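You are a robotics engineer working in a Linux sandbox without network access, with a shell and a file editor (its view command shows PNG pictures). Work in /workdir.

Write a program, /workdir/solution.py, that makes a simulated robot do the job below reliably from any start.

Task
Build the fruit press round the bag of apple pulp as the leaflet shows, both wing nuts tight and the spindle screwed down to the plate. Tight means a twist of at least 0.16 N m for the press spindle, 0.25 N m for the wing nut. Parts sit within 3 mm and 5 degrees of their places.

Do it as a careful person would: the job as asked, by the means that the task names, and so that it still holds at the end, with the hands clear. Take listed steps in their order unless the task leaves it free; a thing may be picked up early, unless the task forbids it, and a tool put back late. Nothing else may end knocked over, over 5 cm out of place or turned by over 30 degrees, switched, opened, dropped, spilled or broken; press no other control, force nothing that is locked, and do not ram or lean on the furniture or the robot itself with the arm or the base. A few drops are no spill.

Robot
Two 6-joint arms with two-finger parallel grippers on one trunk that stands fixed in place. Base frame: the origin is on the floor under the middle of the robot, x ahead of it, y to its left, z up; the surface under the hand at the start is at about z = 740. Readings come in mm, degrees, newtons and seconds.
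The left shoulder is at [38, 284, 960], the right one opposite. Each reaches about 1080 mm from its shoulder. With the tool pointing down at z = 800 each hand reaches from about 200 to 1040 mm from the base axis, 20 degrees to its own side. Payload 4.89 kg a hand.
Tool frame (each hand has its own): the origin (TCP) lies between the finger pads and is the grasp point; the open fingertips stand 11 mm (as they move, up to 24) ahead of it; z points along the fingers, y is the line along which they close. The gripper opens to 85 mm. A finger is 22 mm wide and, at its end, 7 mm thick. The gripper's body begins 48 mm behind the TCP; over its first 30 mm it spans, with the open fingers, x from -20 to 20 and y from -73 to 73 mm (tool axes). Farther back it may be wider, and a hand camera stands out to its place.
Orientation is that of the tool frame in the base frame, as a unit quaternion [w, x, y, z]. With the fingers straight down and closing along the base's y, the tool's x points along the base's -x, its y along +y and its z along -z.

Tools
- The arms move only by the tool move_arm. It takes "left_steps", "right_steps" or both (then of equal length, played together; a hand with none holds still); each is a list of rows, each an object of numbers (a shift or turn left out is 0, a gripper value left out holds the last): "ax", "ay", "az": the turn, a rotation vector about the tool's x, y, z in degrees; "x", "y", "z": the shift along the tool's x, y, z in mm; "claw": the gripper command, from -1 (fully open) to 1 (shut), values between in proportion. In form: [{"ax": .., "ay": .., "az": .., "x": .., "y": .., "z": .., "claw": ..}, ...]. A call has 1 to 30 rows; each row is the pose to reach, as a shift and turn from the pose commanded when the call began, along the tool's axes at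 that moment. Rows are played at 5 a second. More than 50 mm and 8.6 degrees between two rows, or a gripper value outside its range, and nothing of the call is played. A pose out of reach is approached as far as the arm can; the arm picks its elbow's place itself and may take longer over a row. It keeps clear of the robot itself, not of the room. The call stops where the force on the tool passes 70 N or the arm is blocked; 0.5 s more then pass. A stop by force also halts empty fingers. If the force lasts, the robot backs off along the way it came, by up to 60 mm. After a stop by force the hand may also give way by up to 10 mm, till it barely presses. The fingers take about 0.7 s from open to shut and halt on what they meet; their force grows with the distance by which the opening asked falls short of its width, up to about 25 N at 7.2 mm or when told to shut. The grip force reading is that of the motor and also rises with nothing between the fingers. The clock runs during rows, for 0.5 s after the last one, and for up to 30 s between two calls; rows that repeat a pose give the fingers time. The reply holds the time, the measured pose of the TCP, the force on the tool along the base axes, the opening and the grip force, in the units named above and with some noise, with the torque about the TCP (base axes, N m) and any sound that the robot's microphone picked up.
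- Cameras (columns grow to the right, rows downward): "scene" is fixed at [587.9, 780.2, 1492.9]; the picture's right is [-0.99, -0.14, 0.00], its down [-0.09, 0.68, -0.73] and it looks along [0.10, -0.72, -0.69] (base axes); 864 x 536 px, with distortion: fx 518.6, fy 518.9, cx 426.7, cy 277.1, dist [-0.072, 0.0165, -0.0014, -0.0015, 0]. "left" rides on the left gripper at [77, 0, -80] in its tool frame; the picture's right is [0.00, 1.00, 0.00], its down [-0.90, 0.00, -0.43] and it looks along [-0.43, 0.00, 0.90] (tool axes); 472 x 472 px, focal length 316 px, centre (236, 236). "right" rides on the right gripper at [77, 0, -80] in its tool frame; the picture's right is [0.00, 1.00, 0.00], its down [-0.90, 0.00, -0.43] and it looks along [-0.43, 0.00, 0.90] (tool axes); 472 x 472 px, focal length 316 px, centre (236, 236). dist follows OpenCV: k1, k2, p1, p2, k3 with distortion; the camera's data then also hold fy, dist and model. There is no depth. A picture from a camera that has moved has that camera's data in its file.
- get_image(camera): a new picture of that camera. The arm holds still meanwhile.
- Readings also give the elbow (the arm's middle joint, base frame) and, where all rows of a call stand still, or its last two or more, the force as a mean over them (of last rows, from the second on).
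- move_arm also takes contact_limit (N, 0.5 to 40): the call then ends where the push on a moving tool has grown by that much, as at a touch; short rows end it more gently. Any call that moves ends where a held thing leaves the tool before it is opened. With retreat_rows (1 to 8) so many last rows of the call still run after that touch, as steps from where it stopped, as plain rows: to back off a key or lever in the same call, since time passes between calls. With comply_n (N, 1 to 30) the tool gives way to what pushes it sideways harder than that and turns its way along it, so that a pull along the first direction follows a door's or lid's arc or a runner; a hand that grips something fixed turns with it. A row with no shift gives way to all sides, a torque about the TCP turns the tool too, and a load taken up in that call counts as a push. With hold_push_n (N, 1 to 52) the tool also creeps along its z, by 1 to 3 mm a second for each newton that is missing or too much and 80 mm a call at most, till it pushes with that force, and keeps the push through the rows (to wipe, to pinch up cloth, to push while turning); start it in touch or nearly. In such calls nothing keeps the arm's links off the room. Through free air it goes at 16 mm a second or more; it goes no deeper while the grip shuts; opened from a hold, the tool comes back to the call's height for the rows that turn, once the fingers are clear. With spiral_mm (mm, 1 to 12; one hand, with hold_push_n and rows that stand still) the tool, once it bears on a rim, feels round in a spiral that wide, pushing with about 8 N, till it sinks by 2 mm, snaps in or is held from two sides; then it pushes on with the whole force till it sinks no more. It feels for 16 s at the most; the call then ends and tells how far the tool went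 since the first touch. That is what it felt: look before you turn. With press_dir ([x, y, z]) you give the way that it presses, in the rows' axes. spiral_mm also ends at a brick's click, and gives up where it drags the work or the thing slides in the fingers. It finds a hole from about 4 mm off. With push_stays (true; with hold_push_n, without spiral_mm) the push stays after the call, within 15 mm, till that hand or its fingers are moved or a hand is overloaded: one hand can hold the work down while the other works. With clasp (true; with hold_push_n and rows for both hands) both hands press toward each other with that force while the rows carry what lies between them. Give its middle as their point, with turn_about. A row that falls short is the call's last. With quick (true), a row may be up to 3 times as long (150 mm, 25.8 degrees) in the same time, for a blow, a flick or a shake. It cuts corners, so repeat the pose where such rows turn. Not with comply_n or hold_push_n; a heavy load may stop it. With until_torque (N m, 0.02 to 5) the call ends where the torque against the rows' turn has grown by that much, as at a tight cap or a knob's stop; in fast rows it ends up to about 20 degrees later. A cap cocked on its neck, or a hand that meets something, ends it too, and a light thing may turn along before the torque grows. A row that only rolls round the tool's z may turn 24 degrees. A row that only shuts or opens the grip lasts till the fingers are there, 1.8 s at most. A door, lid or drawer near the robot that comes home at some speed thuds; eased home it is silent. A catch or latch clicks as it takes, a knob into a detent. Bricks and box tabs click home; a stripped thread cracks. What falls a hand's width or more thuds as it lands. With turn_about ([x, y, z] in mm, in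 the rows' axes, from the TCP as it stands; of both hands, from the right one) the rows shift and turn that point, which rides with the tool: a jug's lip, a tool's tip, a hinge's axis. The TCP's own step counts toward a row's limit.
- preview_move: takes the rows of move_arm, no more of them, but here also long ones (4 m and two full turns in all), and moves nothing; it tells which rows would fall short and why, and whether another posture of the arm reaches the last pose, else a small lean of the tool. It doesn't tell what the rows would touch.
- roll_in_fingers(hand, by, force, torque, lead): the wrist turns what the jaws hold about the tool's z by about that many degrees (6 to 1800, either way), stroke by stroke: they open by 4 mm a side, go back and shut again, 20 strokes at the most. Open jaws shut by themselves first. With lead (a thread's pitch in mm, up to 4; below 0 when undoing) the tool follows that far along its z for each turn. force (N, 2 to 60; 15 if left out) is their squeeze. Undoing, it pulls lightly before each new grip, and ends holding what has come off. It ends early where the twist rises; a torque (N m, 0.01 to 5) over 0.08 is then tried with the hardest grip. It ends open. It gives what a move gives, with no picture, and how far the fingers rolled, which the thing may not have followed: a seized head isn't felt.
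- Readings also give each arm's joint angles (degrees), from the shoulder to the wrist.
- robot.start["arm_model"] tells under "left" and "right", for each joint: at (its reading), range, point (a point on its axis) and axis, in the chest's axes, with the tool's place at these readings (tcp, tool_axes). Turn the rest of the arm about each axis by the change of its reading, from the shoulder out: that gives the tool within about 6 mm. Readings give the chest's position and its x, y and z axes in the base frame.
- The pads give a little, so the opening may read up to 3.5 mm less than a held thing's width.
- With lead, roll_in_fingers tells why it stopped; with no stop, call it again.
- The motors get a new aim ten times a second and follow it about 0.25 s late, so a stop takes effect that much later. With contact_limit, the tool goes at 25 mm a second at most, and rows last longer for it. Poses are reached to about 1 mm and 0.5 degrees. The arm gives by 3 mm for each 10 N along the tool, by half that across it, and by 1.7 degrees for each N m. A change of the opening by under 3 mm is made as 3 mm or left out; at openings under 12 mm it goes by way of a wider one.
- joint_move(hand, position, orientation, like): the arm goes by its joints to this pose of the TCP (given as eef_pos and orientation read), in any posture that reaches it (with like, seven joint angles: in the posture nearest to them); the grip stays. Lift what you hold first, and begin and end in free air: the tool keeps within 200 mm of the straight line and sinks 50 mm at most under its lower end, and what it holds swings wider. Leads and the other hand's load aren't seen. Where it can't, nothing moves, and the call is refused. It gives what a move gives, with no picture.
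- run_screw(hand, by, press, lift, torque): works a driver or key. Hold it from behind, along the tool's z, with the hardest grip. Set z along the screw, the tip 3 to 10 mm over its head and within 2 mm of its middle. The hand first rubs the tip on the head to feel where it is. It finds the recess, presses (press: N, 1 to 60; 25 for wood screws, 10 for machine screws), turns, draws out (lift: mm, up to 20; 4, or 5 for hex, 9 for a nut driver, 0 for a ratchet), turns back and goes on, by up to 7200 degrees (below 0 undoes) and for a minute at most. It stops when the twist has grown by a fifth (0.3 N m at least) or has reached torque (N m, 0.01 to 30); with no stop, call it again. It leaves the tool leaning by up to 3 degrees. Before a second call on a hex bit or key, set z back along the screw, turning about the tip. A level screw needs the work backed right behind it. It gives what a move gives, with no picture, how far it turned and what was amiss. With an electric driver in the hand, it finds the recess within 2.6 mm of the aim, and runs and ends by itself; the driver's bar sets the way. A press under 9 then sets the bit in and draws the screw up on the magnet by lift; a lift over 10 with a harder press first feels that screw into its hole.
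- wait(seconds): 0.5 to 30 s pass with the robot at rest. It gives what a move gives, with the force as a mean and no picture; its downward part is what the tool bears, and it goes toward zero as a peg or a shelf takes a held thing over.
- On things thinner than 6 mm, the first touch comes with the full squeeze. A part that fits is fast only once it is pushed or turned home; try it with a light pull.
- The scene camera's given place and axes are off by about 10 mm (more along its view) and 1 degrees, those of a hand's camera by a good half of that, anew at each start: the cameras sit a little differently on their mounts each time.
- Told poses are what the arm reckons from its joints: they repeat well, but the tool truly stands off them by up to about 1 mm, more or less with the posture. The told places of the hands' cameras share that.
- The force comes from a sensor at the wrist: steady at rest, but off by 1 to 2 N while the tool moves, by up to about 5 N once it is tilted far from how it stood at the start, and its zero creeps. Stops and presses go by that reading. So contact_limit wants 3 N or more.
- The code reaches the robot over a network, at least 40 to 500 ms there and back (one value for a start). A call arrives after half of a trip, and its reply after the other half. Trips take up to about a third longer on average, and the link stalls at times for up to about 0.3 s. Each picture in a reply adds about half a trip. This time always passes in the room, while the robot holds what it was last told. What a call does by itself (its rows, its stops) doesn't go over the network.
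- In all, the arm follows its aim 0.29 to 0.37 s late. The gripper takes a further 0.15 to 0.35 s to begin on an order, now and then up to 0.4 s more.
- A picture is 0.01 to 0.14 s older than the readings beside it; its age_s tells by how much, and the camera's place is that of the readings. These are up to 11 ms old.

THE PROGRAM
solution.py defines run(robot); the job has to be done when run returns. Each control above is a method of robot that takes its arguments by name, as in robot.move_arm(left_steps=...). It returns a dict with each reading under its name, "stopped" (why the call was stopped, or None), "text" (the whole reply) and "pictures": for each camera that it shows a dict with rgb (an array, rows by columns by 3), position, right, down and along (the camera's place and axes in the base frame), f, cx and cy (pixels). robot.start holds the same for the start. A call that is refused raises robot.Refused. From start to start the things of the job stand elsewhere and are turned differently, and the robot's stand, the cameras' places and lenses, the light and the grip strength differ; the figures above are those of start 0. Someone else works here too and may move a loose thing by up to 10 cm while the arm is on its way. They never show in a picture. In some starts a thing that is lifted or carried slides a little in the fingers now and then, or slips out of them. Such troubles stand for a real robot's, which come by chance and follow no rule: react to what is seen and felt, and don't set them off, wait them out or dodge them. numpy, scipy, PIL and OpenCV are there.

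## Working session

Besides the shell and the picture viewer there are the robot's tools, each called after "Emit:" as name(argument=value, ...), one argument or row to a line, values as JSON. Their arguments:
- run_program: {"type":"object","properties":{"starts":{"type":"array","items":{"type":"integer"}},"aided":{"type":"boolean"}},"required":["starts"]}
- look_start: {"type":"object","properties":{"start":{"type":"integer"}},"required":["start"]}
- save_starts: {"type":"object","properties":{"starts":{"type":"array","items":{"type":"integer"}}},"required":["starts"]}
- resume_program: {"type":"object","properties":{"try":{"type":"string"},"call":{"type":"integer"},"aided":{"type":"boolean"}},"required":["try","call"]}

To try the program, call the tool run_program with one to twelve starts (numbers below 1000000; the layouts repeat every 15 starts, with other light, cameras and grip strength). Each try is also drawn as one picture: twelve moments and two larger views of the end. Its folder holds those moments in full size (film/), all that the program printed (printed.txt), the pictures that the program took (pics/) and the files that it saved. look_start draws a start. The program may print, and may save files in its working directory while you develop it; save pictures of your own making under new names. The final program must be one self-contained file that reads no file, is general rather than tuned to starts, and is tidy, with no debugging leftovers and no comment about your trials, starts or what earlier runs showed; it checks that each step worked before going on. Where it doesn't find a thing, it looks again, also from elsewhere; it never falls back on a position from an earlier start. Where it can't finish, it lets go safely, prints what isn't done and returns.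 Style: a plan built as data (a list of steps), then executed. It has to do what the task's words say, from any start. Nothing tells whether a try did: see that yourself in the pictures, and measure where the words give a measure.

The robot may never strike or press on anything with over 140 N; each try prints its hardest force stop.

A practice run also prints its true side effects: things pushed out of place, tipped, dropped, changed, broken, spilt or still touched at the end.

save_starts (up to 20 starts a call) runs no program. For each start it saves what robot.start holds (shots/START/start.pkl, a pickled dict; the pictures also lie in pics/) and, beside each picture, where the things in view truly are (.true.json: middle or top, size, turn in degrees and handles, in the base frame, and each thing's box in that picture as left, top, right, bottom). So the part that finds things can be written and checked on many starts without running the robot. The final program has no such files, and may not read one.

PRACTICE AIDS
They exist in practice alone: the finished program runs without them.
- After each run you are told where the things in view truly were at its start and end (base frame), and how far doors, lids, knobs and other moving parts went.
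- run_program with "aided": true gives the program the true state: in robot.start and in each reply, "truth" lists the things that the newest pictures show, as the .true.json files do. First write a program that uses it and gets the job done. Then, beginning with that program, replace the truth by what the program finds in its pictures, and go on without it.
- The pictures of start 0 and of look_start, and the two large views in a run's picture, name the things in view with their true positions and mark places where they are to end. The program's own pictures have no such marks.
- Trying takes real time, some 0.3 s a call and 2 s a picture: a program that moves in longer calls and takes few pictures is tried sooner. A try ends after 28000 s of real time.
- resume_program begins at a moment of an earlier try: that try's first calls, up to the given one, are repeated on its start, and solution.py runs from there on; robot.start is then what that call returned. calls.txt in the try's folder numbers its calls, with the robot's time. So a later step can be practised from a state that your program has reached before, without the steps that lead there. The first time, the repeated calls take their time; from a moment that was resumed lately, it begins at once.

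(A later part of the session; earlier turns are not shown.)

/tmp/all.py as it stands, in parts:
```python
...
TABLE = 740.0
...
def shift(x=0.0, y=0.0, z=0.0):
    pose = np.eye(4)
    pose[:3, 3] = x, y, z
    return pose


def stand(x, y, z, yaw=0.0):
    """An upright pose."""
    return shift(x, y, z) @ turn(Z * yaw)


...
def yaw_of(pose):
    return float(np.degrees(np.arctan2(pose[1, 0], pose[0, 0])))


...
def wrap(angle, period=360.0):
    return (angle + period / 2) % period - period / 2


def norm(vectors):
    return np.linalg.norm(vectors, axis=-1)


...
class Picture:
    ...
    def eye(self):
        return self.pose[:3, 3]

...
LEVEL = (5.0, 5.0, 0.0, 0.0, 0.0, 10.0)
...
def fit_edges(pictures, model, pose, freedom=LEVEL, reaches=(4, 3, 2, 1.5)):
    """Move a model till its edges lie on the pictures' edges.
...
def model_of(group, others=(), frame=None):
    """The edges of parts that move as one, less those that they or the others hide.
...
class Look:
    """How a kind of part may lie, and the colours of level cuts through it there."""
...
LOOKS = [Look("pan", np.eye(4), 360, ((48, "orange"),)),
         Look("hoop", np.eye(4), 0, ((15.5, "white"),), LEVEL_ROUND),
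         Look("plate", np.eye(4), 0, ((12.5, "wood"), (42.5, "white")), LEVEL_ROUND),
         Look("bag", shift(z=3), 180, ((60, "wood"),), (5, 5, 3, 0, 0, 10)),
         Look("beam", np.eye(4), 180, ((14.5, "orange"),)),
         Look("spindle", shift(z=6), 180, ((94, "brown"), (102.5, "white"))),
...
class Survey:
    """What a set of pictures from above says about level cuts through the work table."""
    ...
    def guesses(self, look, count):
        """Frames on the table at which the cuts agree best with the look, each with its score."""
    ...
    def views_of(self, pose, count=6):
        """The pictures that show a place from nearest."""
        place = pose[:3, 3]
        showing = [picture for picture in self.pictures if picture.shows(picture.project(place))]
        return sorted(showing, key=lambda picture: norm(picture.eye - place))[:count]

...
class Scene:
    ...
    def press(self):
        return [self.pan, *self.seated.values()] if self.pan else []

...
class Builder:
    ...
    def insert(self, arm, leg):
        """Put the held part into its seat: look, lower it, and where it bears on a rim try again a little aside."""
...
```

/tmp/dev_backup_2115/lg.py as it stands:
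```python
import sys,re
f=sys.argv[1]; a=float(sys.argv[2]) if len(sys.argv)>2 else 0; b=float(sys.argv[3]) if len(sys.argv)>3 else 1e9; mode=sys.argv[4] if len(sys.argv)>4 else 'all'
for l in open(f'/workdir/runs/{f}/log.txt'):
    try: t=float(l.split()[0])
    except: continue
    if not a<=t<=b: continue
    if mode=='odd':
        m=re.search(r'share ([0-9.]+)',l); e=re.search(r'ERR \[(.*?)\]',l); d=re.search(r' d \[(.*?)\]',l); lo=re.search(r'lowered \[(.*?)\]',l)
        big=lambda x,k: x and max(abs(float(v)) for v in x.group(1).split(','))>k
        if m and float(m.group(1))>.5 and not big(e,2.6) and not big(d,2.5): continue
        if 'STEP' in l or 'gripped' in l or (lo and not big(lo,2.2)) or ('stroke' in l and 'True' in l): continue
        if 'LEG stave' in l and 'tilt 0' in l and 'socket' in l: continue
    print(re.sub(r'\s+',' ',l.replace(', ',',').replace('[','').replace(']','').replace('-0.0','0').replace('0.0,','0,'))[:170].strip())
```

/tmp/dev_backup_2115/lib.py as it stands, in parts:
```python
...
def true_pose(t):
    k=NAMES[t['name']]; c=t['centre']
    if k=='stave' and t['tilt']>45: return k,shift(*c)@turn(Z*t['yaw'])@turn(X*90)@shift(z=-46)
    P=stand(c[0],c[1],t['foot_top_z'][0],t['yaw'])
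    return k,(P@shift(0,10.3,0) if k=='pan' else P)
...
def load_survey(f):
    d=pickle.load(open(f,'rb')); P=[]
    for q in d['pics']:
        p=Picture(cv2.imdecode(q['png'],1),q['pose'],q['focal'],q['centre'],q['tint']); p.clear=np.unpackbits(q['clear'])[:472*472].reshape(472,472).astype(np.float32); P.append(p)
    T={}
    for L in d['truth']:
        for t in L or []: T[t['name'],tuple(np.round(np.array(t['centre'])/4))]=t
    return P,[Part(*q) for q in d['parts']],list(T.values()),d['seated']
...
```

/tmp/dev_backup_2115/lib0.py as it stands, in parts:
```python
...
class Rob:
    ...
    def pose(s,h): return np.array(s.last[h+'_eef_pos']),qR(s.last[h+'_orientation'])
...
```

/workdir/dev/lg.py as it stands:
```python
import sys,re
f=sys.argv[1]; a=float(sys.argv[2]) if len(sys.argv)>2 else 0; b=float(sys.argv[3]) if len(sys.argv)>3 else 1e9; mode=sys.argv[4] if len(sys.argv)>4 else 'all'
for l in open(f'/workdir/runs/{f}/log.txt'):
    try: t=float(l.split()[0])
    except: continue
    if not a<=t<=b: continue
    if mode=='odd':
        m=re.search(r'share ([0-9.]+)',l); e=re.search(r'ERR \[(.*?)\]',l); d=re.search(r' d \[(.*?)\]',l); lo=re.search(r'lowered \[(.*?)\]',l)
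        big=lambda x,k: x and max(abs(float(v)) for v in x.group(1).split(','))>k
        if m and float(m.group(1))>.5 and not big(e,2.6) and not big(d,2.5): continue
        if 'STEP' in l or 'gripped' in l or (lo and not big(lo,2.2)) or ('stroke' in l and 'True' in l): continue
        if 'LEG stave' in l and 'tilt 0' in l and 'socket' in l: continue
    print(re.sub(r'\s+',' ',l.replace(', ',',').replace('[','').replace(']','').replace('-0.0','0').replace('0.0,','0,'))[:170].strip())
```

View /tmp/a.png

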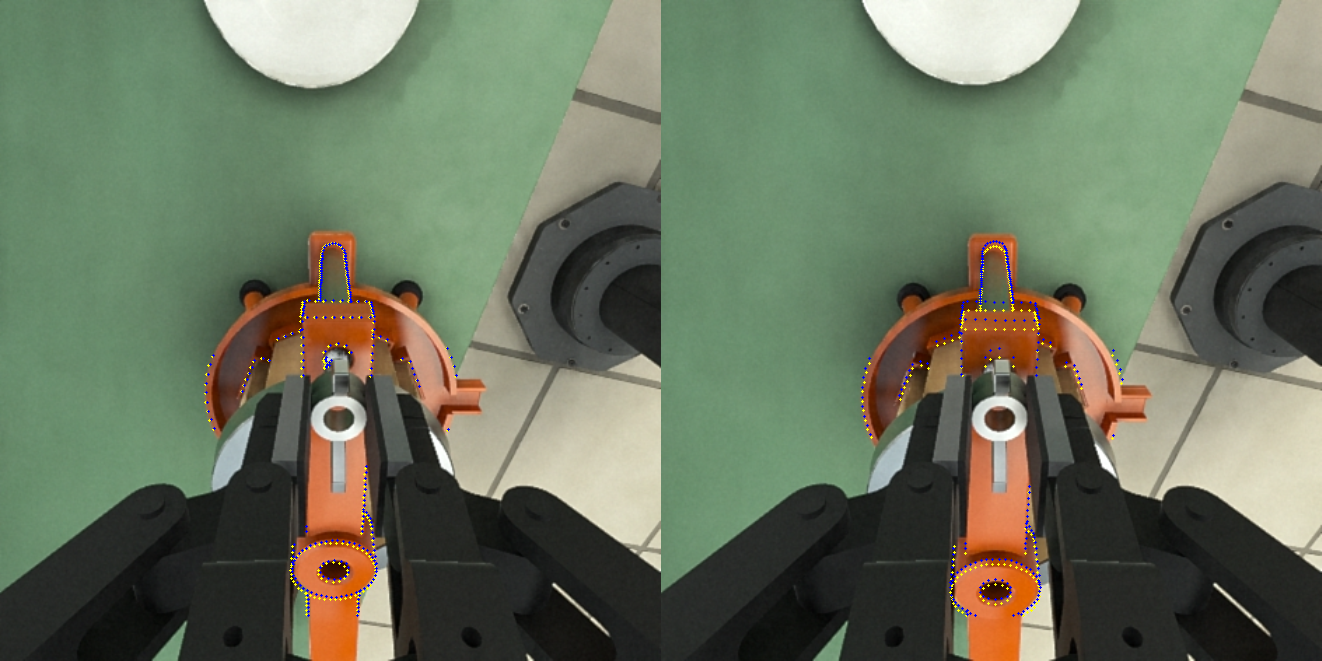

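```bash
cd /workdir; for s in 13 14 16 17 19 20 23 24 25 26 27; do echo "== $s"; python dev/lg.py 026_start$s 100 9999 odd | grep -v "tighten\|stroke\|LEG\|tight at\|SURVEY\|pull\b\|torque\|PULL" | awk '!/accept/ || ($3+0>2.0||$3+0<-2.0) ' | grep -v "press pan share 0.[0-4]" | cut -c1-125 | head -22; done
```

```text
== 13
197 pulled 7.2,-9.9,0.4 0.18 15.7
303 #41 hand stave share 0.62 d 0.4,-0.2,0.0 a 0,0,-0.6 ERR 0.4,-0.7,3.8 y1 tilt 0.2/0
308 lowered 0.2,-1.1,17.0 True F -0.8,0.5,0.6
309 lowered 0.1,-0.7,17.1 True F -0.4,-0.2,0.2
313 lowered 0.3,0.4,19.8 True F 0,1.7,-0.5
317 lowered -0.9,0.1,19.8 True F -0.9,0.1,1.1
318 lowered -1.0,0.1,19.8 True F -0.6,0.3,0.7
322 lowered 0.8,-1.3,18.6 True F -1.3,-1.1,1.0
323 lowered 0.7,-1.0,18.7 True F -0.5,0.3,0.9
330 lowered 0.3,-0.7,3.8 True F -0.2,1.0,0.8
331 lowered 0,0,4.0 True F 0.1,0.4,0.9
544 lowered 0.5,-0.4,5.4 True F -0.2,0.8,-1.2
545 lowered 0.9,0,2.8 True F 0.6,-0.1,-1.5
568 #68 hand hoop share 0.56 d -0.6,0.7,4.5 a -4.9,0,-0.4 ERR -0.3,1.5,1.0 tilt 5.0/4
572 #69 hand hoop share 0.50 d 0,-0.1,0.1 a -0.1,0,0 ERR 0.5,1.4,0.9 tilt 0.1/1
706 #84 press pan share 0.73 d -0.1,0.2,-0.9 a 0,0,0.0 ERR 0.7,2.7,-0.9 y-0 tilt 0.0/0
== 14
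124 pulled 10.3,-7.1,-0.2 0.22 15.6
127 #26 press pan share 0.67 d 2.9,2.2,-0.9 a 0,0,0.1 ERR -0.8,0.4,-0.9 y0 tilt 0.0/0
144 TEXT stopped in row 6 (left hand): the held thing left the tool; the commanded pose is now the measured one
144 TROUBLE the bag has left the fingers | send < play < move < travel < insert < carry_out < fit
296 #57 hand stave share 0.79 d -0.8,0,0 a 0,0,0.1 ERR 1.2,1.0,-3.0 y-0 tilt 0.2/0
302 #58 hand stave share 0.85 d 0,0,0 a 0,0,0.2 ERR 1.7,1.8,-2.8 y-0 tilt 0.2/0
360 #65 hand stave share 0.77 d -0.3,0.1,0 a 0,0,0.5 ERR 0.8,0.1,-3.4 y-1 tilt 0.2/0
399 #70 hand stave share 0.96 d 0.2,0,0.0 a 0,0,-0.3 ERR 0.7,0.7,-2.7 y0 tilt 0.3/0
456 #77 hand stave share 0.87 d -0.6,0,0.0 a 0,0,0 ERR -0.5,2.0,-3.0 y0 tilt 0.3/0
463 #78 hand stave share 0.89 d 0.1,0,0.0 a 0,0,-0.1 ERR 0.3,1.6,-3.1 y0 tilt 0.2/1
495 #82 hand stave share 0.70 d -0.2,0,0.0 a 0,0,0.2 ERR 0.4,0,-2.7 y-1 tilt 0.1/0
527 #85 hand stave share 0.93 d 0.3,0,0.0 a 0,0,0.2 ERR 0.8,0.3,-2.9 y-1 tilt 0.3/1
533 #86 hand stave share 0.74 d 0,0.1,0 a 0,0,0.9 ERR 0.9,0.4,-2.9 y-1 tilt 0.3/1
537 lowered 0.5,0.5,12.0 True F -0.4,0.1,0.5
539 lowered 0.5,0.5,6.0 True F 0,0.3,-0.4
540 lowered 0.1,0.6,5.9 True F -0.3,-0.1,-0.4
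560 #89 hand hoop share 0.68 d -0.7,0.4,0.3 a -0.4,0,-0.6 ERR -1.1,-1.0,-3.6 tilt 0.5/0
622 #97 part beam share 0.19 d 5.0,-1.0,0.1 a 0,0,0.8 ERR 4.3,53.6,0.1 y1 tilt 0.0/0
622 TROUBLE the beam is not where it should be | look_at < take < carry_out < fit
1369 lowered -0.1,1.0,3.2 True F -0.8,-0.8,0.5
1370 lowered -0.3,0.7,3.1 True F -1.0,-0.9,0.8
1403 #149 press beam share 0.41 d -1.4,1.7,-0.3 a 0,0,0 ERR 0.6,1.3,-0.3 y0 tilt 0.0/0
== 16
133 pulled 12.0,4.5,-0.2 0.89 19.2
136 TROUBLE the press is not where it was | look_at_press < pull_pan < bring_pan
266 pulled 11.3,9.8,-0.3 0.74 19.6
276 #53 press pan share 0.55 d 3.1,-0.2,0.2 a 0,0,4.2 ERR -0.1,0.4,0.2 y-3 tilt 0.0/0
284 pulled 12.2,9.1,-0.1 0.74 18.9
309 pulled 7.6,3.2,0.7 0.61 20.4
312 TROUBLE the press is not where it was | look_at_press < pull_pan < bring_pan
441 pulled 6.0,2.6,0.0 0.7 17.6
474 #84 press pan share 0.82 d -2.0,-2.7,0.1 a 0,0,1.5 ERR 0.8,-0.6,0.1 y0 tilt 0.0/0
520 lowered 0.4,-0.7,14.2 True F -0.5,-0.9,0.0
521 lowered -0.2,-1.1,13.6 True F -1.1,-1.3,-0.5
528 lowered 0.6,-0.5,15.6 True F -0.4,-0.6,0.5
529 lowered 0.6,-0.2,15.6 True F 0,-0.8,0.2
634 lowered -0.6,-0.5,13.3 True F -0.7,-1.2,-0.4
708 lowered 0,0,13.1 True F 0.1,-1.3,-0.2
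737 #113 hand stave share 0.44 d 0.1,0.1,0 a -0.3,0,-1.1 ERR 0.7,-0.7,0.8 y2 tilt 0.4/1
== 17
124 pulled 13.0,0.1,0.1 0.58 18.8
127 TROUBLE the press is not where it was | look_at_press < pull_pan < bring_pan
246 pulled 12.4,-7.6,-0.4 0.07 15.5
279 lowered 0.3,0.1,4.5 True F -0.1,0.1,-1.1
280 lowered 0.2,0.1,4.6 True F 0.3,0.1,-2.0
298 #58 hand stave share 0.68 d 0.5,0,0.0 a 0,0,0 ERR 0.6,0.1,3.8 y-0 tilt 0.2/0
304 #59 hand stave share 0.85 d 0.8,0,0.0 a 0,0,-0.1 ERR 0.8,1.4,3.8 y-0 tilt 0.2/0
308 lowered 0,0.9,17.4 True F 0.3,1.4,-0.3
310 lowered 0.2,0.7,4.5 True F -0.1,1.8,0.6
312 lowered 0,0.5,4.5 True F 0.8,1.6,-0.1
344 lowered 0.2,0,15.2 True F -0.2,1.2,-0.5
346 lowered 0.1,0,15.1 True F 0.3,0.5,-1.0
352 lowered -0.7,-0.2,15.2 True F 0.1,0.8,-0.4
353 lowered -1.2,0.2,13.7 True F -0.1,1.0,-0.3
354 lowered -1.1,-0.1,13.5 True F 0.6,0.4,-1.1
393 lowered -0.7,-0.5,13.9 True F -0.3,0.2,0.1
394 lowered -0.8,-0.2,12.9 True F -0.1,0.3,-0.9
398 lowered -1.3,-0.5,15.1 True F 0.8,0.3,-0.1
399 lowered -1.1,-0.4,15.2 True F 0.2,0.3,-0.2
434 lowered -0.2,-0.1,16.0 True F -0.2,0.1,0.1
435 lowered -0.5,-0.3,15.7 True F 0.5,0.5,-1.3
440 lowered -0.7,-0.7,16.1 True F 0.3,-0.1,-0.3
== 19
162 pulled 12.9,-5.8,0.1 0.45 15.7
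165 #28 press pan share 0.68 d 6.2,3.7,-0.3 a 0,0,0.5 ERR -0.7,0.6,-0.3 y0 tilt 0.0/0
201 lowered 0.3,0.1,2.5 True F 1.3,0.6,-2.0
236 lowered 0,0.2,13.5 True F 0.4,0,1.0
299 lowered 0,0.5,12.9 True F 0.4,0.2,-0.1
522 #68 hand hoop share 0.78 d -0.8,0.5,3.4 a -3.7,0,-0.7 ERR -0.2,1.1,-1.0 tilt 3.5/3
604 lowered 0.3,-0.4,13.6 True F 1.5,-0.1,-2.6
605 lowered 0.3,-0.4,13.6 True F 1.6,0.3,-2.9
610 TEXT the right tool went since the first touch: -1.6,0.1,-13.3
610 TEXT stopped in row 3 (right hand): it sank and bears again,or is held from two sides; the commanded pose is now the meas
610 felt -1.5,-0.4,0.2 F 1.5,0.4,3.1
== 20
124 #26 hand stave share 0.73 d -0.4,0,0.4 a 0,0,0 ERR 0.8,-0.2,3.3 y0 tilt 0.1/2
128 lowered 0.4,0.1,3.6 True F -1.5,-0.4,0.4
129 lowered 0.4,0.2,3.6 True F -1.9,0.1,0.7
150 pulled 11.0,-5.4,0.4 0.5 16.0
154 #28 press pan share 0.64 d 3.3,2.6,0.7 a 0,0,0 ERR 1.0,-1.0,0.7 y-0 tilt 0.0/0
188 lowered 0.4,-0.5,2.8 True F 0.1,-0.9,-1.6
189 lowered 0.4,-0.5,2.7 True F 0.3,-0.8,-1.8
229 lowered -0.3,0,15.4 True F -1.6,-0.2,1.7
230 lowered -0.3,-0.3,15.3 True F -0.8,-0.5,0.3
234 lowered 0.6,0.6,16.2 True F -0.3,0.3,0.8
235 lowered 0.6,0.7,16.2 True F -0.4,0,1.1
335 lowered -0.7,0.3,14.8 True F -0.5,1.8,0.4
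336 lowered -0.5,0.3,14.9 True F -0.1,0.6,1.0
341 lowered -0.4,0.7,16.5 True F -0.5,0.5,0.5
342 lowered -0.1,0.6,16.8 True F -0.2,0.6,0.9
379 lowered 0.8,0.1,15.8 True F 0.1,0.6,1.5
380 lowered 0.7,0.2,15.7 True F 0,0.9,0.6
384 lowered 0.2,-0.2,16.1 True F 0.1,0.8,1.4
385 lowered 0.1,-0.2,16.1 True F -0.1,0.6,1.2
389 lowered 0.2,-0.1,13.5 True F 0.6,0.6,0.2
422 lowered -0.1,-0.2,13.4 True F 0.2,0.7,0.3
455 lowered 0,1.1,13.6 True F -1.1,1.5,0.6
== 23
182 pulled 15.0,-0.2,0.0 0.81 20.3
215 TROUBLE the press is not where it was | look_at_press < line_up < insert < carry_out < fit
427 lowered -0.5,-0.7,13.4 True F 0.2,-1.0,0.4
428 lowered -0.7,-0.7,13.0 True F -0.5,-0.6,-0.1
433 lowered 0.4,0.3,16.1 True F -0.1,-0.2,0.7
435 lowered 0.3,0.3,16.1 True F -0.2,-0.2,1.0
863 lowered 0,0.2,24.2 True F 0.8,-0.5,-2.2
865 lowered 0,0.2,24.2 True F 0.6,-0.6,-1.4
869 lowered 0.4,-0.4,24.4 True F 0.7,-0.4,-2.4
871 lowered 0.4,-0.4,24.4 True F 0.5,0.1,-1.7
876 lowered 0.2,0.6,24.4 True F 0.4,-0.6,-2.1
877 lowered -0.3,0.3,24.4 True F 0.4,-0.6,-2.1
882 lowered 0,-0.1,24.3 True F 0.5,0,-1.3
883 lowered 0,-0.1,24.3 True F 0.4,-0.3,-1.1
888 lowered -0.2,0.3,24.2 True F 0.8,-0.3,-2.1
889 lowered -0.2,0.3,24.2 True F 0.4,-0.1,-1.7
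894 lowered 0.2,-0.1,24.4 True F 0.7,0.1,-1.9
895 lowered 0.3,-0.1,24.4 True F 0.5,0.1,-1.5
900 lowered 0.5,0,23.9 True F 0.2,-0.2,-2.2
901 lowered 0.6,-0.1,23.8 True F 0.4,0,-1.7
916 lowered 0.7,0.1,24.1 True F 0.1,-0.1,-1.2
918 lowered 0.3,-0.1,24.1 True F 0.1,-0.1,-1.5
== 24
152 pulled 15.8,-2.8,0.3 0.21 15.6
279 #43 hand stave share 0.65 d 0.1,0,0.0 a 0,0,0.1 ERR -2.1,0,3.2 y0 tilt 0.1/0
283 lowered -0.6,-1.0,16.3 True F -0.5,-1.3,-0.5
284 lowered -0.2,-0.5,6.5 True F -0.5,-1.6,-0.3
286 lowered 0,-0.2,5.3 True F -0.5,-1.7,-0.1
384 #55 hand stave share 0.88 d 0,0,2.7 a 0,0,-0.3 ERR -1.4,0,-0.4 y0 tilt 0.1/0
468 #64 hand stave share 0.83 d 0,0.1,3.4 a 0,0,0.3 ERR -0.9,0.9,-1.0 y-0 tilt 0.3/180
563 #77 hand beam share 0.63 d 0.4,0,-0.1 a 0,0,-0.1 ERR -3.0,0.3,0.6 y-0 tilt 0.1/0
566 #78 hand beam share 0.61 d 0,0,0 a 0,0,0 ERR -2.8,0.3,0.1 y-0 tilt 0.1/0
570 lowered 0.2,-0.5,24.4 True F -1.2,-0.7,-2.2
571 lowered -0.1,-0.4,24.4 True F -1.1,-0.9,-2.3
575 lowered 0.5,0.3,24.5 True F -0.7,-0.4,-2.2
576 lowered 0.2,0.7,24.5 True F -1.0,-0.9,-2.8
580 lowered -0.3,-0.6,11.9 True F -1.2,-1.7,-3.5
582 lowered -0.2,-0.8,4.3 True F -0.9,-1.4,-3.4
591 #80 part nut share 0.00 d 0,0,0.0 a 0,0,0.0 ERR -51.9,-4.0,0.0 y0 tilt 0.0/0
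591 TROUBLE the nut is not where it should be | look_at < take < carry_out < fit
954 TEXT stopped in row 8 (right hand): the held thing left the tool; the commanded pose is now the measured one
954 TROUBLE the nut has left the fingers | send < play < move < travel < set_down < carry_out < fit
1076 lowered 0.4,-0.3,2.4 True F 0,-0.7,4.4
== 25
150 pulled 13.3,-5.2,0.0 0.31 15.6
154 #28 press pan share 0.67 d 2.9,3.2,1.0 a 0,0,0.3 ERR -1.6,0.2,1.0 y0 tilt 0.0/0
198 #31 part bag share 0.18 d 3.0,-0.6,-0.1 a 0,0,-0.6 ERR -1.8,63.2,-0.1 y-7 tilt 0.0/0
198 TROUBLE the bag is not where it should be | look_at < take < carry_out < fit
345 #59 part bag share 0.50 d -1.2,1.7,0.2 a 0,0,-0.1 ERR -0.9,0.1,0.2 y-0 tilt 0.0/0
562 lowered 0.6,0.1,12.3 True F 0.4,0.4,-0.1
620 #89 hand stave share 0.49 d -0.1,0.2,-0.2 a -0.3,0,0.3 ERR -1.5,0.1,0.7 y-0 tilt 0.2/180
772 TEXT stopped in row 10 (left hand): the held thing left the tool; the commanded pose is now the measured one
772 TROUBLE the nut has left the fingers | send < play < move < travel < insert < carry_out < fit
1180 lowered 0.9,-0.8,2.6 True F 0.4,0.7,0.2
1182 lowered 0.8,-0.7,2.6 True F 0.6,0.4,0.4
== 26
260 TEXT heard: thud
260 TEXT stopped in row 9 (left hand): the held thing left the tool; the commanded pose is now the measured one
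260 TROUBLE the stave has left the fingers | send < play < move < travel < insert < carry_out < fit
396 #63 hand stave share 0.76 d 0.5,0,0.0 a 0,0,0.1 ERR -0.9,0.3,3.3 y0 tilt 0.1/0
403 #64 hand stave share 0.56 d 0.1,-0.1,0.0 a 0,0,-0.4 ERR -1.1,0.1,3.0 y1 tilt 0.1/0
409 lowered -0.4,0.9,3.3 True F 1.3,-0.1,0.9
410 lowered -0.3,0.9,3.3 True F 0.7,-0.1,1.0
451 lowered 0,-0.3,12.7 True F 0.5,-0.4,1.0
611 lowered -0.2,0.2,13.2 True F 1.2,0.2,0.5
612 lowered -0.3,0.2,13.1 True F 1.1,-0.2,0.9
619 lowered -0.7,0.1,14.7 True F 1.1,-0.5,0.1
620 lowered -1.1,0.6,12.4 True F 0.9,-0.1,0.3
622 lowered -0.5,0.2,4.7 True F 0.4,0,0.1
746 lowered -0.1,0.6,22.7 True F 1.1,0.2,-2.0
777 TEXT stopped in row 14 (right hand): the held thing left the tool; the commanded pose is now the measured one
777 TROUBLE the nut has left the fingers | send < play < move < travel < insert < carry_out < fit
== 27
140 pulled 14.4,7.5,1.5 0.76 16.0
144 #26 press pan share 0.68 d 5.7,2.1,0.4 a 0,0,0.6 ERR -0.6,-0.8,0.4 y-0 tilt 0.0/0
259 lowered -0.2,-0.2,13.9 True F 0.4,-0.2,-0.7
260 lowered -0.1,-0.2,13.9 True F 0,0,-0.4
265 lowered 0.2,-0.2,15.1 True F 0.2,0.6,0.9
266 lowered 0,-0.1,15.0 True F 0.2,0.8,0.8
498 lowered 0,0.3,8.7 True F 0.5,0.7,-0.7
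614 TEXT stopped in row 8 (left hand): the held thing left the tool; the commanded pose is now the measured one
614 TROUBLE the beam has left the fingers | send < play < move < travel < insert < carry_out < fit
750 #99 hand beam share 0.80 d 0,0.2,3.9 a 0,0,0.1 ERR -0.2,-0.1,-1.9 y-0 tilt 0.1/0
```

```bash
cd /workdir; python dev/lg.py 026_start23 835 945 all | grep -v "lowered" ; python dev/lg.py 026_start24 550 590 all; for s in 13 14 16 17 19 20 21 23 24 25 26 27; do echo -n "$s: "; grep "pull \|LEG nut.*post\|LEG spindle\|tight at" runs/026_start$s/log.txt | awk '{if($2=="LEG")printf " |%s ",$3; else if($2=="tight") printf "T%s ",$4; else printf "%s ",$3}'; echo; done; grep -h "accept" runs/026_*/log.txt | tr -d '[],' | awk '{d=sqrt($3*$3+$4*$4); if(d>1.9||$5>2||$5<-2||$6>2.5||$7>2.5) print}'
```

```text
838 #103 part beam share 0.95 d 0.2,-0.8,0.5 a 0.3,0,0.0 ERR 0,-0.4,0.5 y0 tilt 0.3/0
846 gripped 35.9 of 36 at 0.2,0.6,-0.4 F 0.8,-0.2,0.6
854 #104 hand beam share 0.68 d 1.0,0,0.0 a 0,0,0.0 ERR -0.3,-0.8,1.3 y-0 tilt 0.2/0
858 #105 hand beam share 0.67 d 0,0,0.0 a 0,0,0.0 ERR 0.1,-1.0,0.6 y-0 tilt 0.2/0
905 #106 hand beam share 0.67 d -0.1,0,0.0 a 0,0,0 ERR -0.3,-1.2,0.7 y-0 tilt 0.4/0
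910 #107 hand beam share 0.72 d 0,0,0 a 0,0,0.0 ERR -0.4,-1.1,0.7 y-0 tilt 0.4/0
923 TEXT the right tool went since the first touch: -0.3,-1.5,-24.1
923 TEXT stopped in row 3 (right hand): it sank and bears again,or is held from two sides; the commanded pose is now the measured one
923 felt 0.2,-1.8,0.1 F 0,-0.3,2.6
926 #108 part beam share 0.86 d 0.5,0.3,0.1 a 0.5,0.1,0.1 ERR -0.5,0.1,0.1 y1 tilt 0.5/0
926 accept? 0.5,0.3 0.1 0.48 0.14
926 STEP put wing nut 1 on its post call 413 cpu 78
926 LEG nut right tilt 0 w 16.5 769.6,-476.2,740.0 -> wing nut 1 on its post
933 #109 part nut share 0.80 d -0.3,-0.5,0.1 a 0,0,1.0 ERR -0.6,0.3,0.1 y0 tilt 0.0/0
941 gripped 16.3 of 16.5 at 0.2,-0.1,-0.3 F 0.4,0,0.4
554 gripped 36.0 of 36 at -0.4,0.3,0.1 F -1.2,0,-0.3
563 #77 hand beam share 0.63 d 0.4,0,-0.1 a 0,0,-0.1 ERR -3.0,0.3,0.6 y-0 tilt 0.1/0
566 #78 hand beam share 0.61 d 0,0,0 a 0,0,0 ERR -2.8,0.3,0.1 y-0 tilt 0.1/0
570 lowered 0.2,-0.5,24.4 True F -1.2,-0.7,-2.2
571 lowered -0.1,-0.4,24.4 True F -1.1,-0.9,-2.3
575 lowered 0.5,0.3,24.5 True F -0.7,-0.4,-2.2
576 lowered 0.2,0.7,24.5 True F -1.0,-0.9,-2.8
580 lowered -0.3,-0.6,11.9 True F -1.2,-1.7,-3.5
582 lowered -0.2,-0.8,4.3 True F -0.9,-1.4,-3.4
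584 lowered -0.1,-0.8,0.3 True F -0.9,-0.6,-3.0
586 #79 part beam share 0.72 d -0.2,1.6,-0.4 a 0,-0.2,0.0 ERR -2.1,-0.1,-0.4 y0 tilt 0.2/0
586 accept? -0.2,1.6 -0.4 0.19 0.01
586 STEP put wing nut 1 on its post call 312 cpu 50
586 LEG nut left tilt 0 w 16.5 643.1,-35.0,740.0 -> wing nut 1 on its post
13:  |nut 0.34 4.4 T-7.93  |nut 0.69 3.93 T-7.2  |spindle 1.04 2.82 T-24.96 
14:  |nut -1.5 0.4 4.07 T-8.65  |nut -2.44 1.22 3.13 T-9.09  |spindle -0.49 0.52 1.03 1.1 1.01 -0.62 0.75 1.01 1.08 1.14 1.55 3.19 T-25.85 
16:  |nut -1.18 1.92 3.96 T-7.7  |nut -0.71 4.42 T-7.97  |spindle 1.47 1.48 3.56 T-24.79 
17:  |nut -1.36 0.65 4.67 T-7.82  |nut -0.53 1.22 4.42 T-7.53  |spindle -0.53 2.42 T-24.55 
19:  |nut -1.44 3.47 T-8.48  |nut -0.47 2.52 T-9.33  |spindle 2.03 T-25.67 
20:  |nut -0.2 1.72 5.34 T-7.27  |nut -0.4 2.48 T-6.97  |spindle -0.51 1.48 3.44 T-25.0 
21:  |nut -0.55 3.69 T-7.4  |nut -0.76 0.01 0.36 0.18 0.14 -1.57 -0.72 -0.5 -0.8 -0.26 -1.05 0.12 -0.43 -0.27 0.11 -0.86 2.34  |nut 
23:  |nut -1.17 0.93 4.22 T-7.24  |nut -0.38 1.43 3.2 T-6.73  |spindle 0.84 2.66 T-24.64 
24:  |nut  |nut -0.08 1.76 3.46 T-7.88  |nut 0.81 3.03 T-7.68  |spindle 0.01 1.59 3.08 T-25.29 
25:  |nut  |nut -0.15 4.82 T-6.86  |nut 0.13 3.74 T-8.01  |spindle 2.43 T-25.18 
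26:  |nut  |nut -1.04 2.48 T-7.79  |nut -1.16 2.59 T-8.33  |spindle 0.82 2.73 T-25.19 
27:  |nut -1.24 2.54 T-8.19  |nut -1.3 1.87 3.41 T-8.2  |spindle 0.69 3.92 T-24.88 
   375    accept? -1.4 1.8 -0.1 0.54 0.36
   471    accept? -0.9 -1.8 0.1 0.44 0.24
   578    accept? 1.8 1.1 0.2 0.0 0
   586    accept? -1.3 -1.5 -0.8 0.6 0.01
   946    accept? 0.1 3.9 -0.0 0.0 0
   345    accept? -1.2 1.7 0.2 0.0 0.15
   703    accept? 1.5 1.5 0.4 0.0 0
  1152    accept? -1.1 1.7 -0.1 0.0 0
```

```bash
cd /workdir; for s in 13 14 16 17 19 20 23 24 25 26 27; do echo -n "$s: "; grep "tighten -\?[0-9]\|tight at" runs/026_start$s/log.txt | awk '{if($2=="tight") printf "| "; else printf "%s ",$5}'; echo; done; ls runs/026_start21/looks | grep survey; grep -h "SURVEY" runs/026_start2[4-7]/log.txt runs/026_start14/log.txt | cut -c1-330
```

```text
13: 0.02 -0.0 -0.03 0.07 0.09 0.11 0.13 0.17 0.2 0.29 0.29 0.36 0.45 0.47 0.51 | 0.06 0.01 -0.01 0.11 0.12 0.14 0.19 0.22 0.22 0.23 0.4 0.42 0.55 0.52 0.62 | 0.17 0.2 0.23 0.19 0.2 0.24 0.26 0.27 0.32 0.46 | 
14: 0.03 -0.01 -0.05 0.06 0.1 0.09 0.14 0.17 0.23 0.26 0.31 0.3 0.4 0.5 0.6 | 0.05 0.01 -0.02 0.09 0.12 0.15 0.17 0.16 0.28 0.27 0.26 0.34 0.42 0.47 0.58 | 0.13 0.18 0.2 0.23 0.23 0.22 0.29 0.26 0.29 0.35 | 
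16: 0.08 0.09 0.15 0.19 0.22 0.24 0.26 0.38 0.4 0.51 0.61 | 0.07 0.07 0.09 0.11 0.18 0.19 0.25 0.32 0.37 0.42 0.46 0.48 0.56 | 0.14 0.16 0.18 0.19 0.16 0.2 0.23 0.25 0.27 0.28 0.35 0.69 | 
17: 0.05 0.08 0.14 0.15 0.19 0.24 0.27 0.37 0.39 0.46 | 0.05 0.1 0.14 0.15 0.2 0.24 0.29 0.35 0.43 0.46 | 0.15 0.12 0.14 0.17 0.2 0.22 0.22 0.25 0.31 0.31 0.37 | 
19: 0.08 0.1 0.14 0.17 0.23 0.27 0.31 0.4 0.41 0.47 0.52 | 0.1 0.11 0.14 0.18 0.2 0.21 0.3 0.33 0.51 0.53 | 0.16 0.14 0.2 0.22 0.23 0.26 0.26 0.27 0.29 0.29 0.76 | 
20: 0.04 -0.02 -0.01 0.07 0.1 0.13 0.12 0.15 0.2 0.24 0.22 0.34 0.33 0.4 0.48 0.59 | -0.02 -0.05 -0.02 0.06 0.09 0.11 0.16 0.18 0.19 0.28 0.25 0.27 0.43 0.36 0.41 0.56 | 0.14 0.2 0.21 0.21 0.17 0.23 0.27 0.24 0.29 0.33 0.64 | 
23: 0.09 0.09 0.11 0.15 0.17 0.21 0.26 0.31 0.4 0.45 0.53 | 0.08 0.1 0.12 0.16 0.18 0.22 0.27 0.36 0.41 0.44 0.57 | 0.12 0.14 0.18 0.19 0.22 0.25 0.24 0.29 0.27 0.41 | 
24: 0.07 0.08 0.06 0.07 0.13 0.13 0.16 0.18 0.24 0.28 0.37 0.43 0.45 0.58 | 0.01 -0.0 -0.04 0.08 0.09 0.13 0.15 0.18 0.22 0.3 0.34 0.39 0.42 0.55 | 0.18 0.24 0.25 0.29 0.22 0.24 0.28 0.31 0.3 0.36 | 
25: 0.1 0.13 0.14 0.18 0.2 0.3 0.3 0.31 0.42 0.4 0.47 0.54 | 0.08 0.09 0.14 0.17 0.17 0.21 0.27 0.36 0.41 0.39 0.47 | 0.16 0.17 0.22 0.22 0.17 0.22 0.27 0.27 0.28 0.33 0.65 | 
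26: 0.08 0.08 0.11 0.16 0.17 0.22 0.3 0.35 0.45 0.47 0.49 0.57 | 0.11 0.1 0.18 0.23 0.24 0.27 0.33 0.4 0.43 0.48 0.57 | 0.12 0.14 0.14 0.16 0.22 0.22 0.22 0.3 0.25 0.43 | 
27: 0.01 -0.02 -0.04 0.08 0.08 0.13 0.16 0.21 0.21 0.24 0.27 0.38 0.42 0.43 0.56 | -0.01 -0.01 -0.04 0.1 0.1 0.12 0.15 0.19 0.22 0.26 0.31 0.42 0.43 0.53 0.52 | 0.15 0.19 0.17 0.18 0.2 0.22 0.24 0.27 0.28 0.26 0.64 | 
111_survey.pkl
136_survey.pkl
161_survey.pkl
186_survey.pkl
211_survey.pkl
236_survey.pkl
    73 SURVEY missing [] cpu 29.2 pan(876,231,801) hoo(924,439,747) pla(914,20,752) bag(768,25,777) bea(750,-250,748) spi(950,-103,817) sta(670,330,744) sta(817,585,786) sta(763,270,744) sta(750,713,786) sta(691,727,787) sta(653,733,786) sta(825,670,786) sta(873,681,786) nut(643,-35,749) nut(879,-193,749)
   666 SURVEY missing [] cpu 61.1 pan(801,244,801) spi(950,-103,817) nut(693,-31,749) nut(879,-193,749)
  1030 SURVEY missing [] cpu 75.53 pan(801,244,801) spi(950,-103,817) nut(895,-128,749)
    79 SURVEY missing [] cpu 30.8 pan(910,162,801) hoo(939,540,747) pla(715,62,752) bag(909,-72,778) bea(787,-172,748) spi(871,-267,817) sta(892,445,744) sta(799,591,786) sta(735,215,786) sta(693,471,786) sta(872,336,786) sta(692,335,786) sta(736,278,786) sta(680,396,786) nut(982,-197,749) nut(716,-62,749)
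   281 SURVEY missing [] cpu 65.42 pan(828,195,801) hoo(939,540,747) pla(715,62,752) bag(725,-204,774) bea(787,-172,748) spi(871,-267,817) sta(892,445,744) sta(809,10,786) sta(799,591,786) sta(692,335,786) sta(693,471,786) sta(872,336,786) sta(736,278,786) sta(680,396,786) nut(982,-198,749) nut(716,-62,749)
   853 SURVEY missing [] cpu 88.54 pan(828,195,801) spi(871,-267,817) nut(983,-198,749) nut(781,-16,749)
    88 SURVEY missing [] cpu 30.1 pan(791,130,801) hoo(1064,403,747) pla(975,-91,752) bag(796,-120,778) bea(670,-200,748) spi(1030,-225,817) sta(648,125,786) sta(835,543,786) sta(871,375,786) sta(777,621,786) sta(669,620,786) sta(858,291,786) sta(913,327,786) sta(643,397,786) nut(968,-348,749) nut(894,-302,749)
   351 SURVEY missing [] cpu 58.57 pan(791,130,801) hoo(1064,403,747) pla(975,-91,752) bea(670,-200,748) spi(1030,-225,817) sta(871,375,786) sta(835,544,786) sta(777,621,786) sta(885,275,786) sta(643,397,786) sta(669,620,786) nut(968,-348,749) nut(894,-302,749)
   869 SURVEY missing [] cpu 78.81 pan(791,129,801) spi(1030,-226,817) nut(968,-348,749) nut(867,-156,749)
    91 SURVEY missing [] cpu 29.09 pan(907,112,801) hoo(972,534,747) pla(764,-235,752) bag(840,-79,778) bea(645,-231,748) spi(901,-210,817) sta(671,116,787) sta(750,216,787) sta(638,361,786) sta(724,625,787) sta(925,275,787) sta(800,274,787) sta(682,279,787) sta(660,221,787) nut(740,-91,749) nut(1029,-165,749)
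   710 SURVEY missing [] cpu 62.0 pan(811,118,801) bea(677,-198,748) spi(901,-210,817) nut(1029,-165,749) nut(740,-91,749)
    73 SURVEY missing [] cpu 29.37 pan(897,127,801) hoo(936,395,747) pla(1030,-158,752) bag(805,-85,778) bea(678,-189,748) spi(919,-212,817) sta(902,540,786) sta(695,360,785) sta(643,250,785) sta(693,592,786) sta(789,423,794) sta(648,174,785) sta(629,455,785) sta(733,10,786) nut(837,-276,749) nut(804,-221,749)
   220 SURVEY missing [] cpu 59.97 pan(826,167,801) hoo(936,395,747) pla(1031,-157,752) bag(804,-85,778) bea(678,-189,748) spi(919,-212,817) sta(695,360,785) sta(902,540,786) sta(693,592,785) sta(643,250,785) sta(789,423,794) sta(648,174,785) sta(629,455,785) sta(733,10,786) nut(804,-221,749) nut(837,-276,749)
   701 SURVEY missing [] cpu 85.09 pan(826,167,801) bea(679,-244,748) spi(919,-212,817) nut(804,-220,749) nut(837,-276,749)
```

```bash
cd /workdir; grep -h "heard" runs/026_*/log.txt | awk '{$1="";print}' | sort | uniq -c; cat > /tmp/w2.py <<'E'
import sys; sys.path.insert(0,'/workdir/dev'); from lib import *
cv2.setNumThreads(1)
for n in (136,161,186,211):
    P,parts,T,ns=load_survey(f'/workdir/runs/026_start21/looks/{n}_survey.pkl'); S=Survey(P); press=parts[:1+ns]
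    t=[t for t in T if t['name']=='press pan'][-1]; true=true_pose(t)[1]; print(n,'true',true[:2,3],yaw_of(true),'found',press[0].pose[:2,3],yaw_of(press[0].pose))
    model=model_of(press)
    for sc,g in S.guesses(LOOKS[0],4):
        g2=stand(*g[:2,3],TABLE,yaw_of(true)+wrap(yaw_of(g)-yaw_of(true),180)); p,s=fit_edges(S.views_of(g2),model,g2,LEVEL,(8,6,4,3,2,1.5)); print('   guess',round(sc,2),g[:2,3],yaw_of(g),'->',p[:2,3],round(yaw_of(p),1),round(s,2))
    print('   at truth',fit_edges(S.views_of(true),model,true,LEVEL,(8,6,4,3,2,1.5))[1], 'at found',fit_edges(S.views_of(true),model,press[0].pose,LEVEL,(8,6,4,3,2,1.5))[1])
E
OMP_NUM_THREADS=1 python /tmp/w2.py
```

```text
      1  TEXT heard: thud
136 true [ 828.68 -109.48] -70.0 found [ 828.33 -110.04] -70.51271760643608
   guess 0.25 [814.5 -73.5] -135.6644439697266 -> [814.5  -73.64] -136.0 0.17
   guess 0.24 [ 828.  -109.5] -69.94998168945315 -> [ 828.33 -110.04] -70.5 0.56
   guess 0.23 [789. -90.] -94.87615966796876 -> [788.27 -91.52] -95.5 0.15
   guess 0.22 [ 807. -108.] 97.43867492675781 -> [ 806.87 -108.76] -82.8 0.19
   at truth 0.5588235294117647 at found 0.5588235294117647
161 true [791.8   21.18] -72.0 found [792.28  19.61] -72.52832890582171
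   guess 0.21 [765.  72.] -126.6003875732422 -> [765.31  71.59] -126.4 0.16
   guess 0.21 [792.   19.5] -72.21600341796875 -> [792.28  19.61] -72.5 0.46
   guess 0.2 [744.  51.] -149.26054382324222 -> [743.85  50.81] -148.7 0.13
   guess 0.18 [745.5  19.5] -99.408203125 -> [746.01  16.94] -99.4 0.23
   at truth 0.46663442940038685 at found 0.4630017733354828
186 true [760.99 -49.51] -76.0 found [751.22 -71.17] -73.15256913566344
   guess 0.23 [720.  -3.] -124.33436584472655 -> [719.83  -3.12] -123.4 0.13
   guess 0.22 [724.5 -25.5] -99.408203125 -> [724.4  -26.54] -99.8 0.15
   guess 0.18 [720. -51.] -99.408203125 -> [720.54 -51.79] -99.7 0.23
   guess 0.17 [741. -81.] -56.35388183593752 -> [740.39 -81.05] -56.5 0.16
   at truth 0.5072362685265911 at found 0.1977544367982615
211 true [760.99 -49.51] -76.0 found [751.13 -70.89] -72.77698742754725
   guess 0.23 [718.5  -7.5] -126.6003875732422 -> [718.25  -7.55] -126.7 0.13
   guess 0.21 [724.5 -25.5] -99.408203125 -> [724.45 -26.31] -99.7 0.16
   guess 0.17 [741. -81.] -56.35388183593752 -> [740.63 -80.86] -56.1 0.16
   guess 0.17 [799.5   7.5] 149.55703735351562 -> [799.83   6.85] -30.9 0.11
   at truth 0.5110723626852659 at found 0.18928247048138055
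```

```bash
cd /workdir; cat > /tmp/w3.py <<'E'
import sys; sys.path.insert(0,'/workdir/dev'); from lib import *
cv2.setNumThreads(1)
L={'pan':LOOKS[0],'ng':Look("pan",np.eye(4),360,((48,"not green"),)),'hoop':Look("hoop",shift(z=129),0,((144.5,"white"),)),'beam':Look("beam",shift(z=165),180,((179.5,"orange"),))}
for f in sorted(glob.glob('/workdir/runs/02[46]_start*/looks/*_survey.pkl'))[int(sys.argv[1])::4]:
    P,parts,T,ns=load_survey(f)
    if not ns: continue
    S=Survey(P); t=[t for t in T if t['name']=='press pan'][-1]; true=true_pose(t)[1]; o=[]
    for k,l in L.items():
        G=S.guesses(l,4); d=[norm(g[:2,3]-true[:2,3]) for _,g in G]
        if d: i=int(np.argmin(d)); o.append(f'{k}: #{i} d{d[i]:.0f} y{wrap(yaw_of(G[i][1])-yaw_of(true),180):.0f} s{G[i][0]:.2f}/{G[0][0]:.2f}')
    print(f.split('/')[3],f[-14:-11],ns,*o,sep=' | ',flush=True)
E
OMP_NUM_THREADS=1 python /tmp/w3.py 0 > /tmp/o0 & OMP_NUM_THREADS=1 python /tmp/w3.py 1 > /tmp/o1; wait; cat /tmp/o0 /tmp/o1
```

```text
024_start13 | 104 | 11 | pan: #2 d1 y-0 s0.16/0.18 | ng: #3 d11 y84 s0.42/0.48 | hoop: #0 d1 y88 s0.95/0.95 | beam: #0 d431 y-2 s0.49/0.49
024_start13 | 215 | 13 | pan: #2 d1 y-0 s0.17/0.22 | ng: #3 d23 y11 s0.39/0.49 | hoop: #0 d1 y88 s0.65/0.65 | beam: #0 d1 y0 s0.56/0.56
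024_start13 | 311 | 13 | pan: #1 d1 y-0 s0.20/0.21 | ng: #3 d10 y-0 s0.40/0.51 | hoop: #0 d1 y88 s0.68/0.68 | beam: #0 d1 y0 s0.63/0.63
024_start16 | 176 | 14 | pan: #0 d1 y0 s0.23/0.23 | ng: #3 d8 y0 s0.41/0.49 | hoop: #0 d2 y59 s0.64/0.64 | beam: #0 d0 y0 s0.56/0.56
024_start18 | 121 | 14 | pan: #0 d1 y1 s0.21/0.21 | ng: #3 d26 y-13 s0.40/0.48 | hoop: #0 d2 y64 s0.66/0.66 | beam: #0 d2 y1 s0.48/0.48
024_start19 | 205 | 13 | pan: #1 d2 y1 s0.20/0.25 | ng: #1 d35 y50 s0.39/0.48 | hoop: #0 d1 y88 s0.65/0.65 | beam: #0 d2 y0 s0.59/0.59
024_start21 | 169 | 14 | pan: #0 d2 y0 s0.22/0.22 | ng: #2 d10 y32 s0.41/0.45 | hoop: #0 d1 y77 s0.72/0.72 | beam: #0 d1 y0 s0.70/0.70
024_start21 | 265 | 14 | pan: #3 d52 y30 s0.16/0.19 | ng: #3 d11 y-52 s0.40/0.46 | hoop: #0 d1 y77 s0.65/0.65 | beam: #0 d2 y0 s0.63/0.63
024_start23 | 227 | 14 | pan: #0 d8 y30 s0.19/0.19 | ng: #1 d9 y-32 s0.42/0.49 | hoop: #0 d2 y85 s0.70/0.70 | beam: #0 d1 y-1 s0.68/0.68
024_start27 | 089 | 9 | pan: #0 d2 y-0 s0.22/0.22 | ng: #1 d10 y-86 s0.45/0.46 | hoop: #0 d255 y-39 s0.27/0.27 | beam: #0 d363 y51 s0.43/0.43
024_start27 | 223 | 14 | pan: #0 d15 y-83 s0.23/0.23 | ng: #3 d15 y-85 s0.42/0.44 | hoop: #0 d1 y-38 s0.64/0.64 | beam: #0 d0 y0 s0.57/0.57
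024_start27 | 319 | 14 | pan: #0 d1 y1 s0.23/0.23 | ng: #1 d11 y-83 s0.42/0.45 | hoop: #0 d1 y-38 s0.70/0.70 | beam: #0 d0 y0 s0.55/0.55
024_start5 | 149 | 15 | pan: #1 d1 y0 s0.23/0.23 | ng: #3 d9 y0 s0.40/0.49 | hoop: #0 d1 y86 s0.61/0.61 | beam: #0 d1 y0 s0.49/0.49
026_start21 | 111 | 13 | pan: #1 d50 y0 s0.17/0.19 | ng: #3 d12 y-52 s0.40/0.48 | hoop: #0 d1 y77 s0.65/0.65 | beam: #0 d2 y0 s0.62/0.62
026_start21 | 211 | 13 | pan: #2 d37 y20 s0.17/0.23 | ng: #1 d215 y6 s0.45/0.48 | hoop: #0 d2 y76 s0.64/0.64 | beam: #0 d2 y2 s0.54/0.54
026_start24 | 136 | 13 | pan: #0 d2 y-1 s0.27/0.27 | ng: #1 d8 y46 s0.43/0.47 | hoop: #0 d2 y-2 s0.67/0.67 | beam: #0 d1 y0 s0.48/0.48
026_start26 | 124 | 12 | pan: #2 d2 y-1 s0.18/0.24 | ng: #1 d33 y-71 s0.40/0.49 | hoop: #0 d2 y-80 s0.68/0.68 | beam: #0 d1 y1 s0.53/0.53
024_start13 | 143 | 13 | pan: #3 d1 y-0 s0.17/0.22 | ng: #3 d11 y84 s0.39/0.49 | hoop: #0 d1 y88 s0.65/0.65 | beam: #0 d1 y0 s0.56/0.56
024_start13 | 239 | 13 | pan: #2 d1 y-0 s0.20/0.21 | ng: #3 d10 y-0 s0.40/0.51 | hoop: #0 d1 y88 s0.68/0.68 | beam: #0 d1 y0 s0.63/0.63
024_start13 | 335 | 13 | pan: #0 d3 y-0 s0.22/0.22 | ng: #3 d229 y-30 s0.39/0.50 | hoop: #0 d1 y88 s0.68/0.68 | beam: #0 d3 y0 s0.67/0.67
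024_start16 | 210 | 14 | pan: #0 d1 y0 s0.23/0.23 | ng: #3 d7 y0 s0.41/0.49 | hoop: #0 d2 y59 s0.63/0.63 | beam: #0 d0 y0 s0.58/0.58
024_start19 | 229 | 13 | pan: #1 d2 y1 s0.21/0.25 | ng: #3 d17 y-90 s0.38/0.48 | hoop: #0 d1 y88 s0.66/0.66 | beam: #0 d2 y0 s0.59/0.59
024_start21 | 193 | 14 | pan: #1 d47 y27 s0.17/0.19 | ng: #1 d252 y-70 s0.45/0.48 | hoop: #0 d1 y77 s0.66/0.66 | beam: #0 d2 y0 s0.61/0.61
024_start21 | 289 | 14 | pan: #1 d1 y0 s0.20/0.21 | ng: #0 d248 y-25 s0.45/0.45 | hoop: #0 d1 y77 s0.65/0.65 | beam: #0 d1 y0 s0.55/0.55
024_start23 | 149 | 14 | pan: #2 d37 y20 s0.16/0.17 | ng: #0 d306 y85 s0.51/0.51 | hoop: #0 d2 y85 s0.66/0.66 | beam: #0 d2 y2 s0.41/0.41
024_start23 | 251 | 14 | pan: #1 d38 y20 s0.16/0.16 | ng: #3 d9 y32 s0.42/0.50 | hoop: #0 d2 y85 s0.64/0.64 | beam: #0 d2 y2 s0.42/0.42
024_start27 | 136 | 13 | pan: #0 d1 y1 s0.23/0.23 | ng: #1 d11 y-83 s0.43/0.47 | hoop: #0 d1 y-38 s0.71/0.71 | beam: #0 d0 y0 s0.56/0.56
024_start27 | 247 | 14 | pan: #0 d1 y1 s0.23/0.23 | ng: #2 d11 y-83 s0.43/0.45 | hoop: #0 d1 y-38 s0.71/0.71 | beam: #0 d2 y0 s0.55/0.55
024_start27 | 343 | 14 | pan: #1 d1 y1 s0.23/0.25 | ng: #2 d186 y-45 s0.43/0.44 | hoop: #0 d0 y-38 s0.69/0.69 | beam: #0 d2 y0 s0.63/0.63
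024_start9 | 113 | 13 | pan: #0 d1 y-0 s0.27/0.27 | ng: #3 d7 y44 s0.43/0.51 | hoop: #0 d1 y-4 s0.69/0.69 | beam: #0 d2 y0 s0.54/0.54
026_start21 | 136 | 13 | pan: #1 d1 y0 s0.24/0.25 | ng: #1 d300 y-81 s0.43/0.48 | hoop: #0 d2 y70 s0.62/0.62 | beam: #0 d1 y0 s0.60/0.60
026_start21 | 236 | 13 | pan: #3 d37 y20 s0.18/0.23 | ng: #1 d215 y6 s0.44/0.47 | hoop: #0 d2 y76 s0.64/0.64 | beam: #0 d2 y2 s0.54/0.54
026_start27 | 096 | 11 | pan: #0 d1 y-0 s0.19/0.19 | ng: #1 d11 y-84 s0.43/0.46 | hoop: #0 d2 y-39 s0.94/0.94 | beam: #0 d340 y51 s0.43/0.43
```

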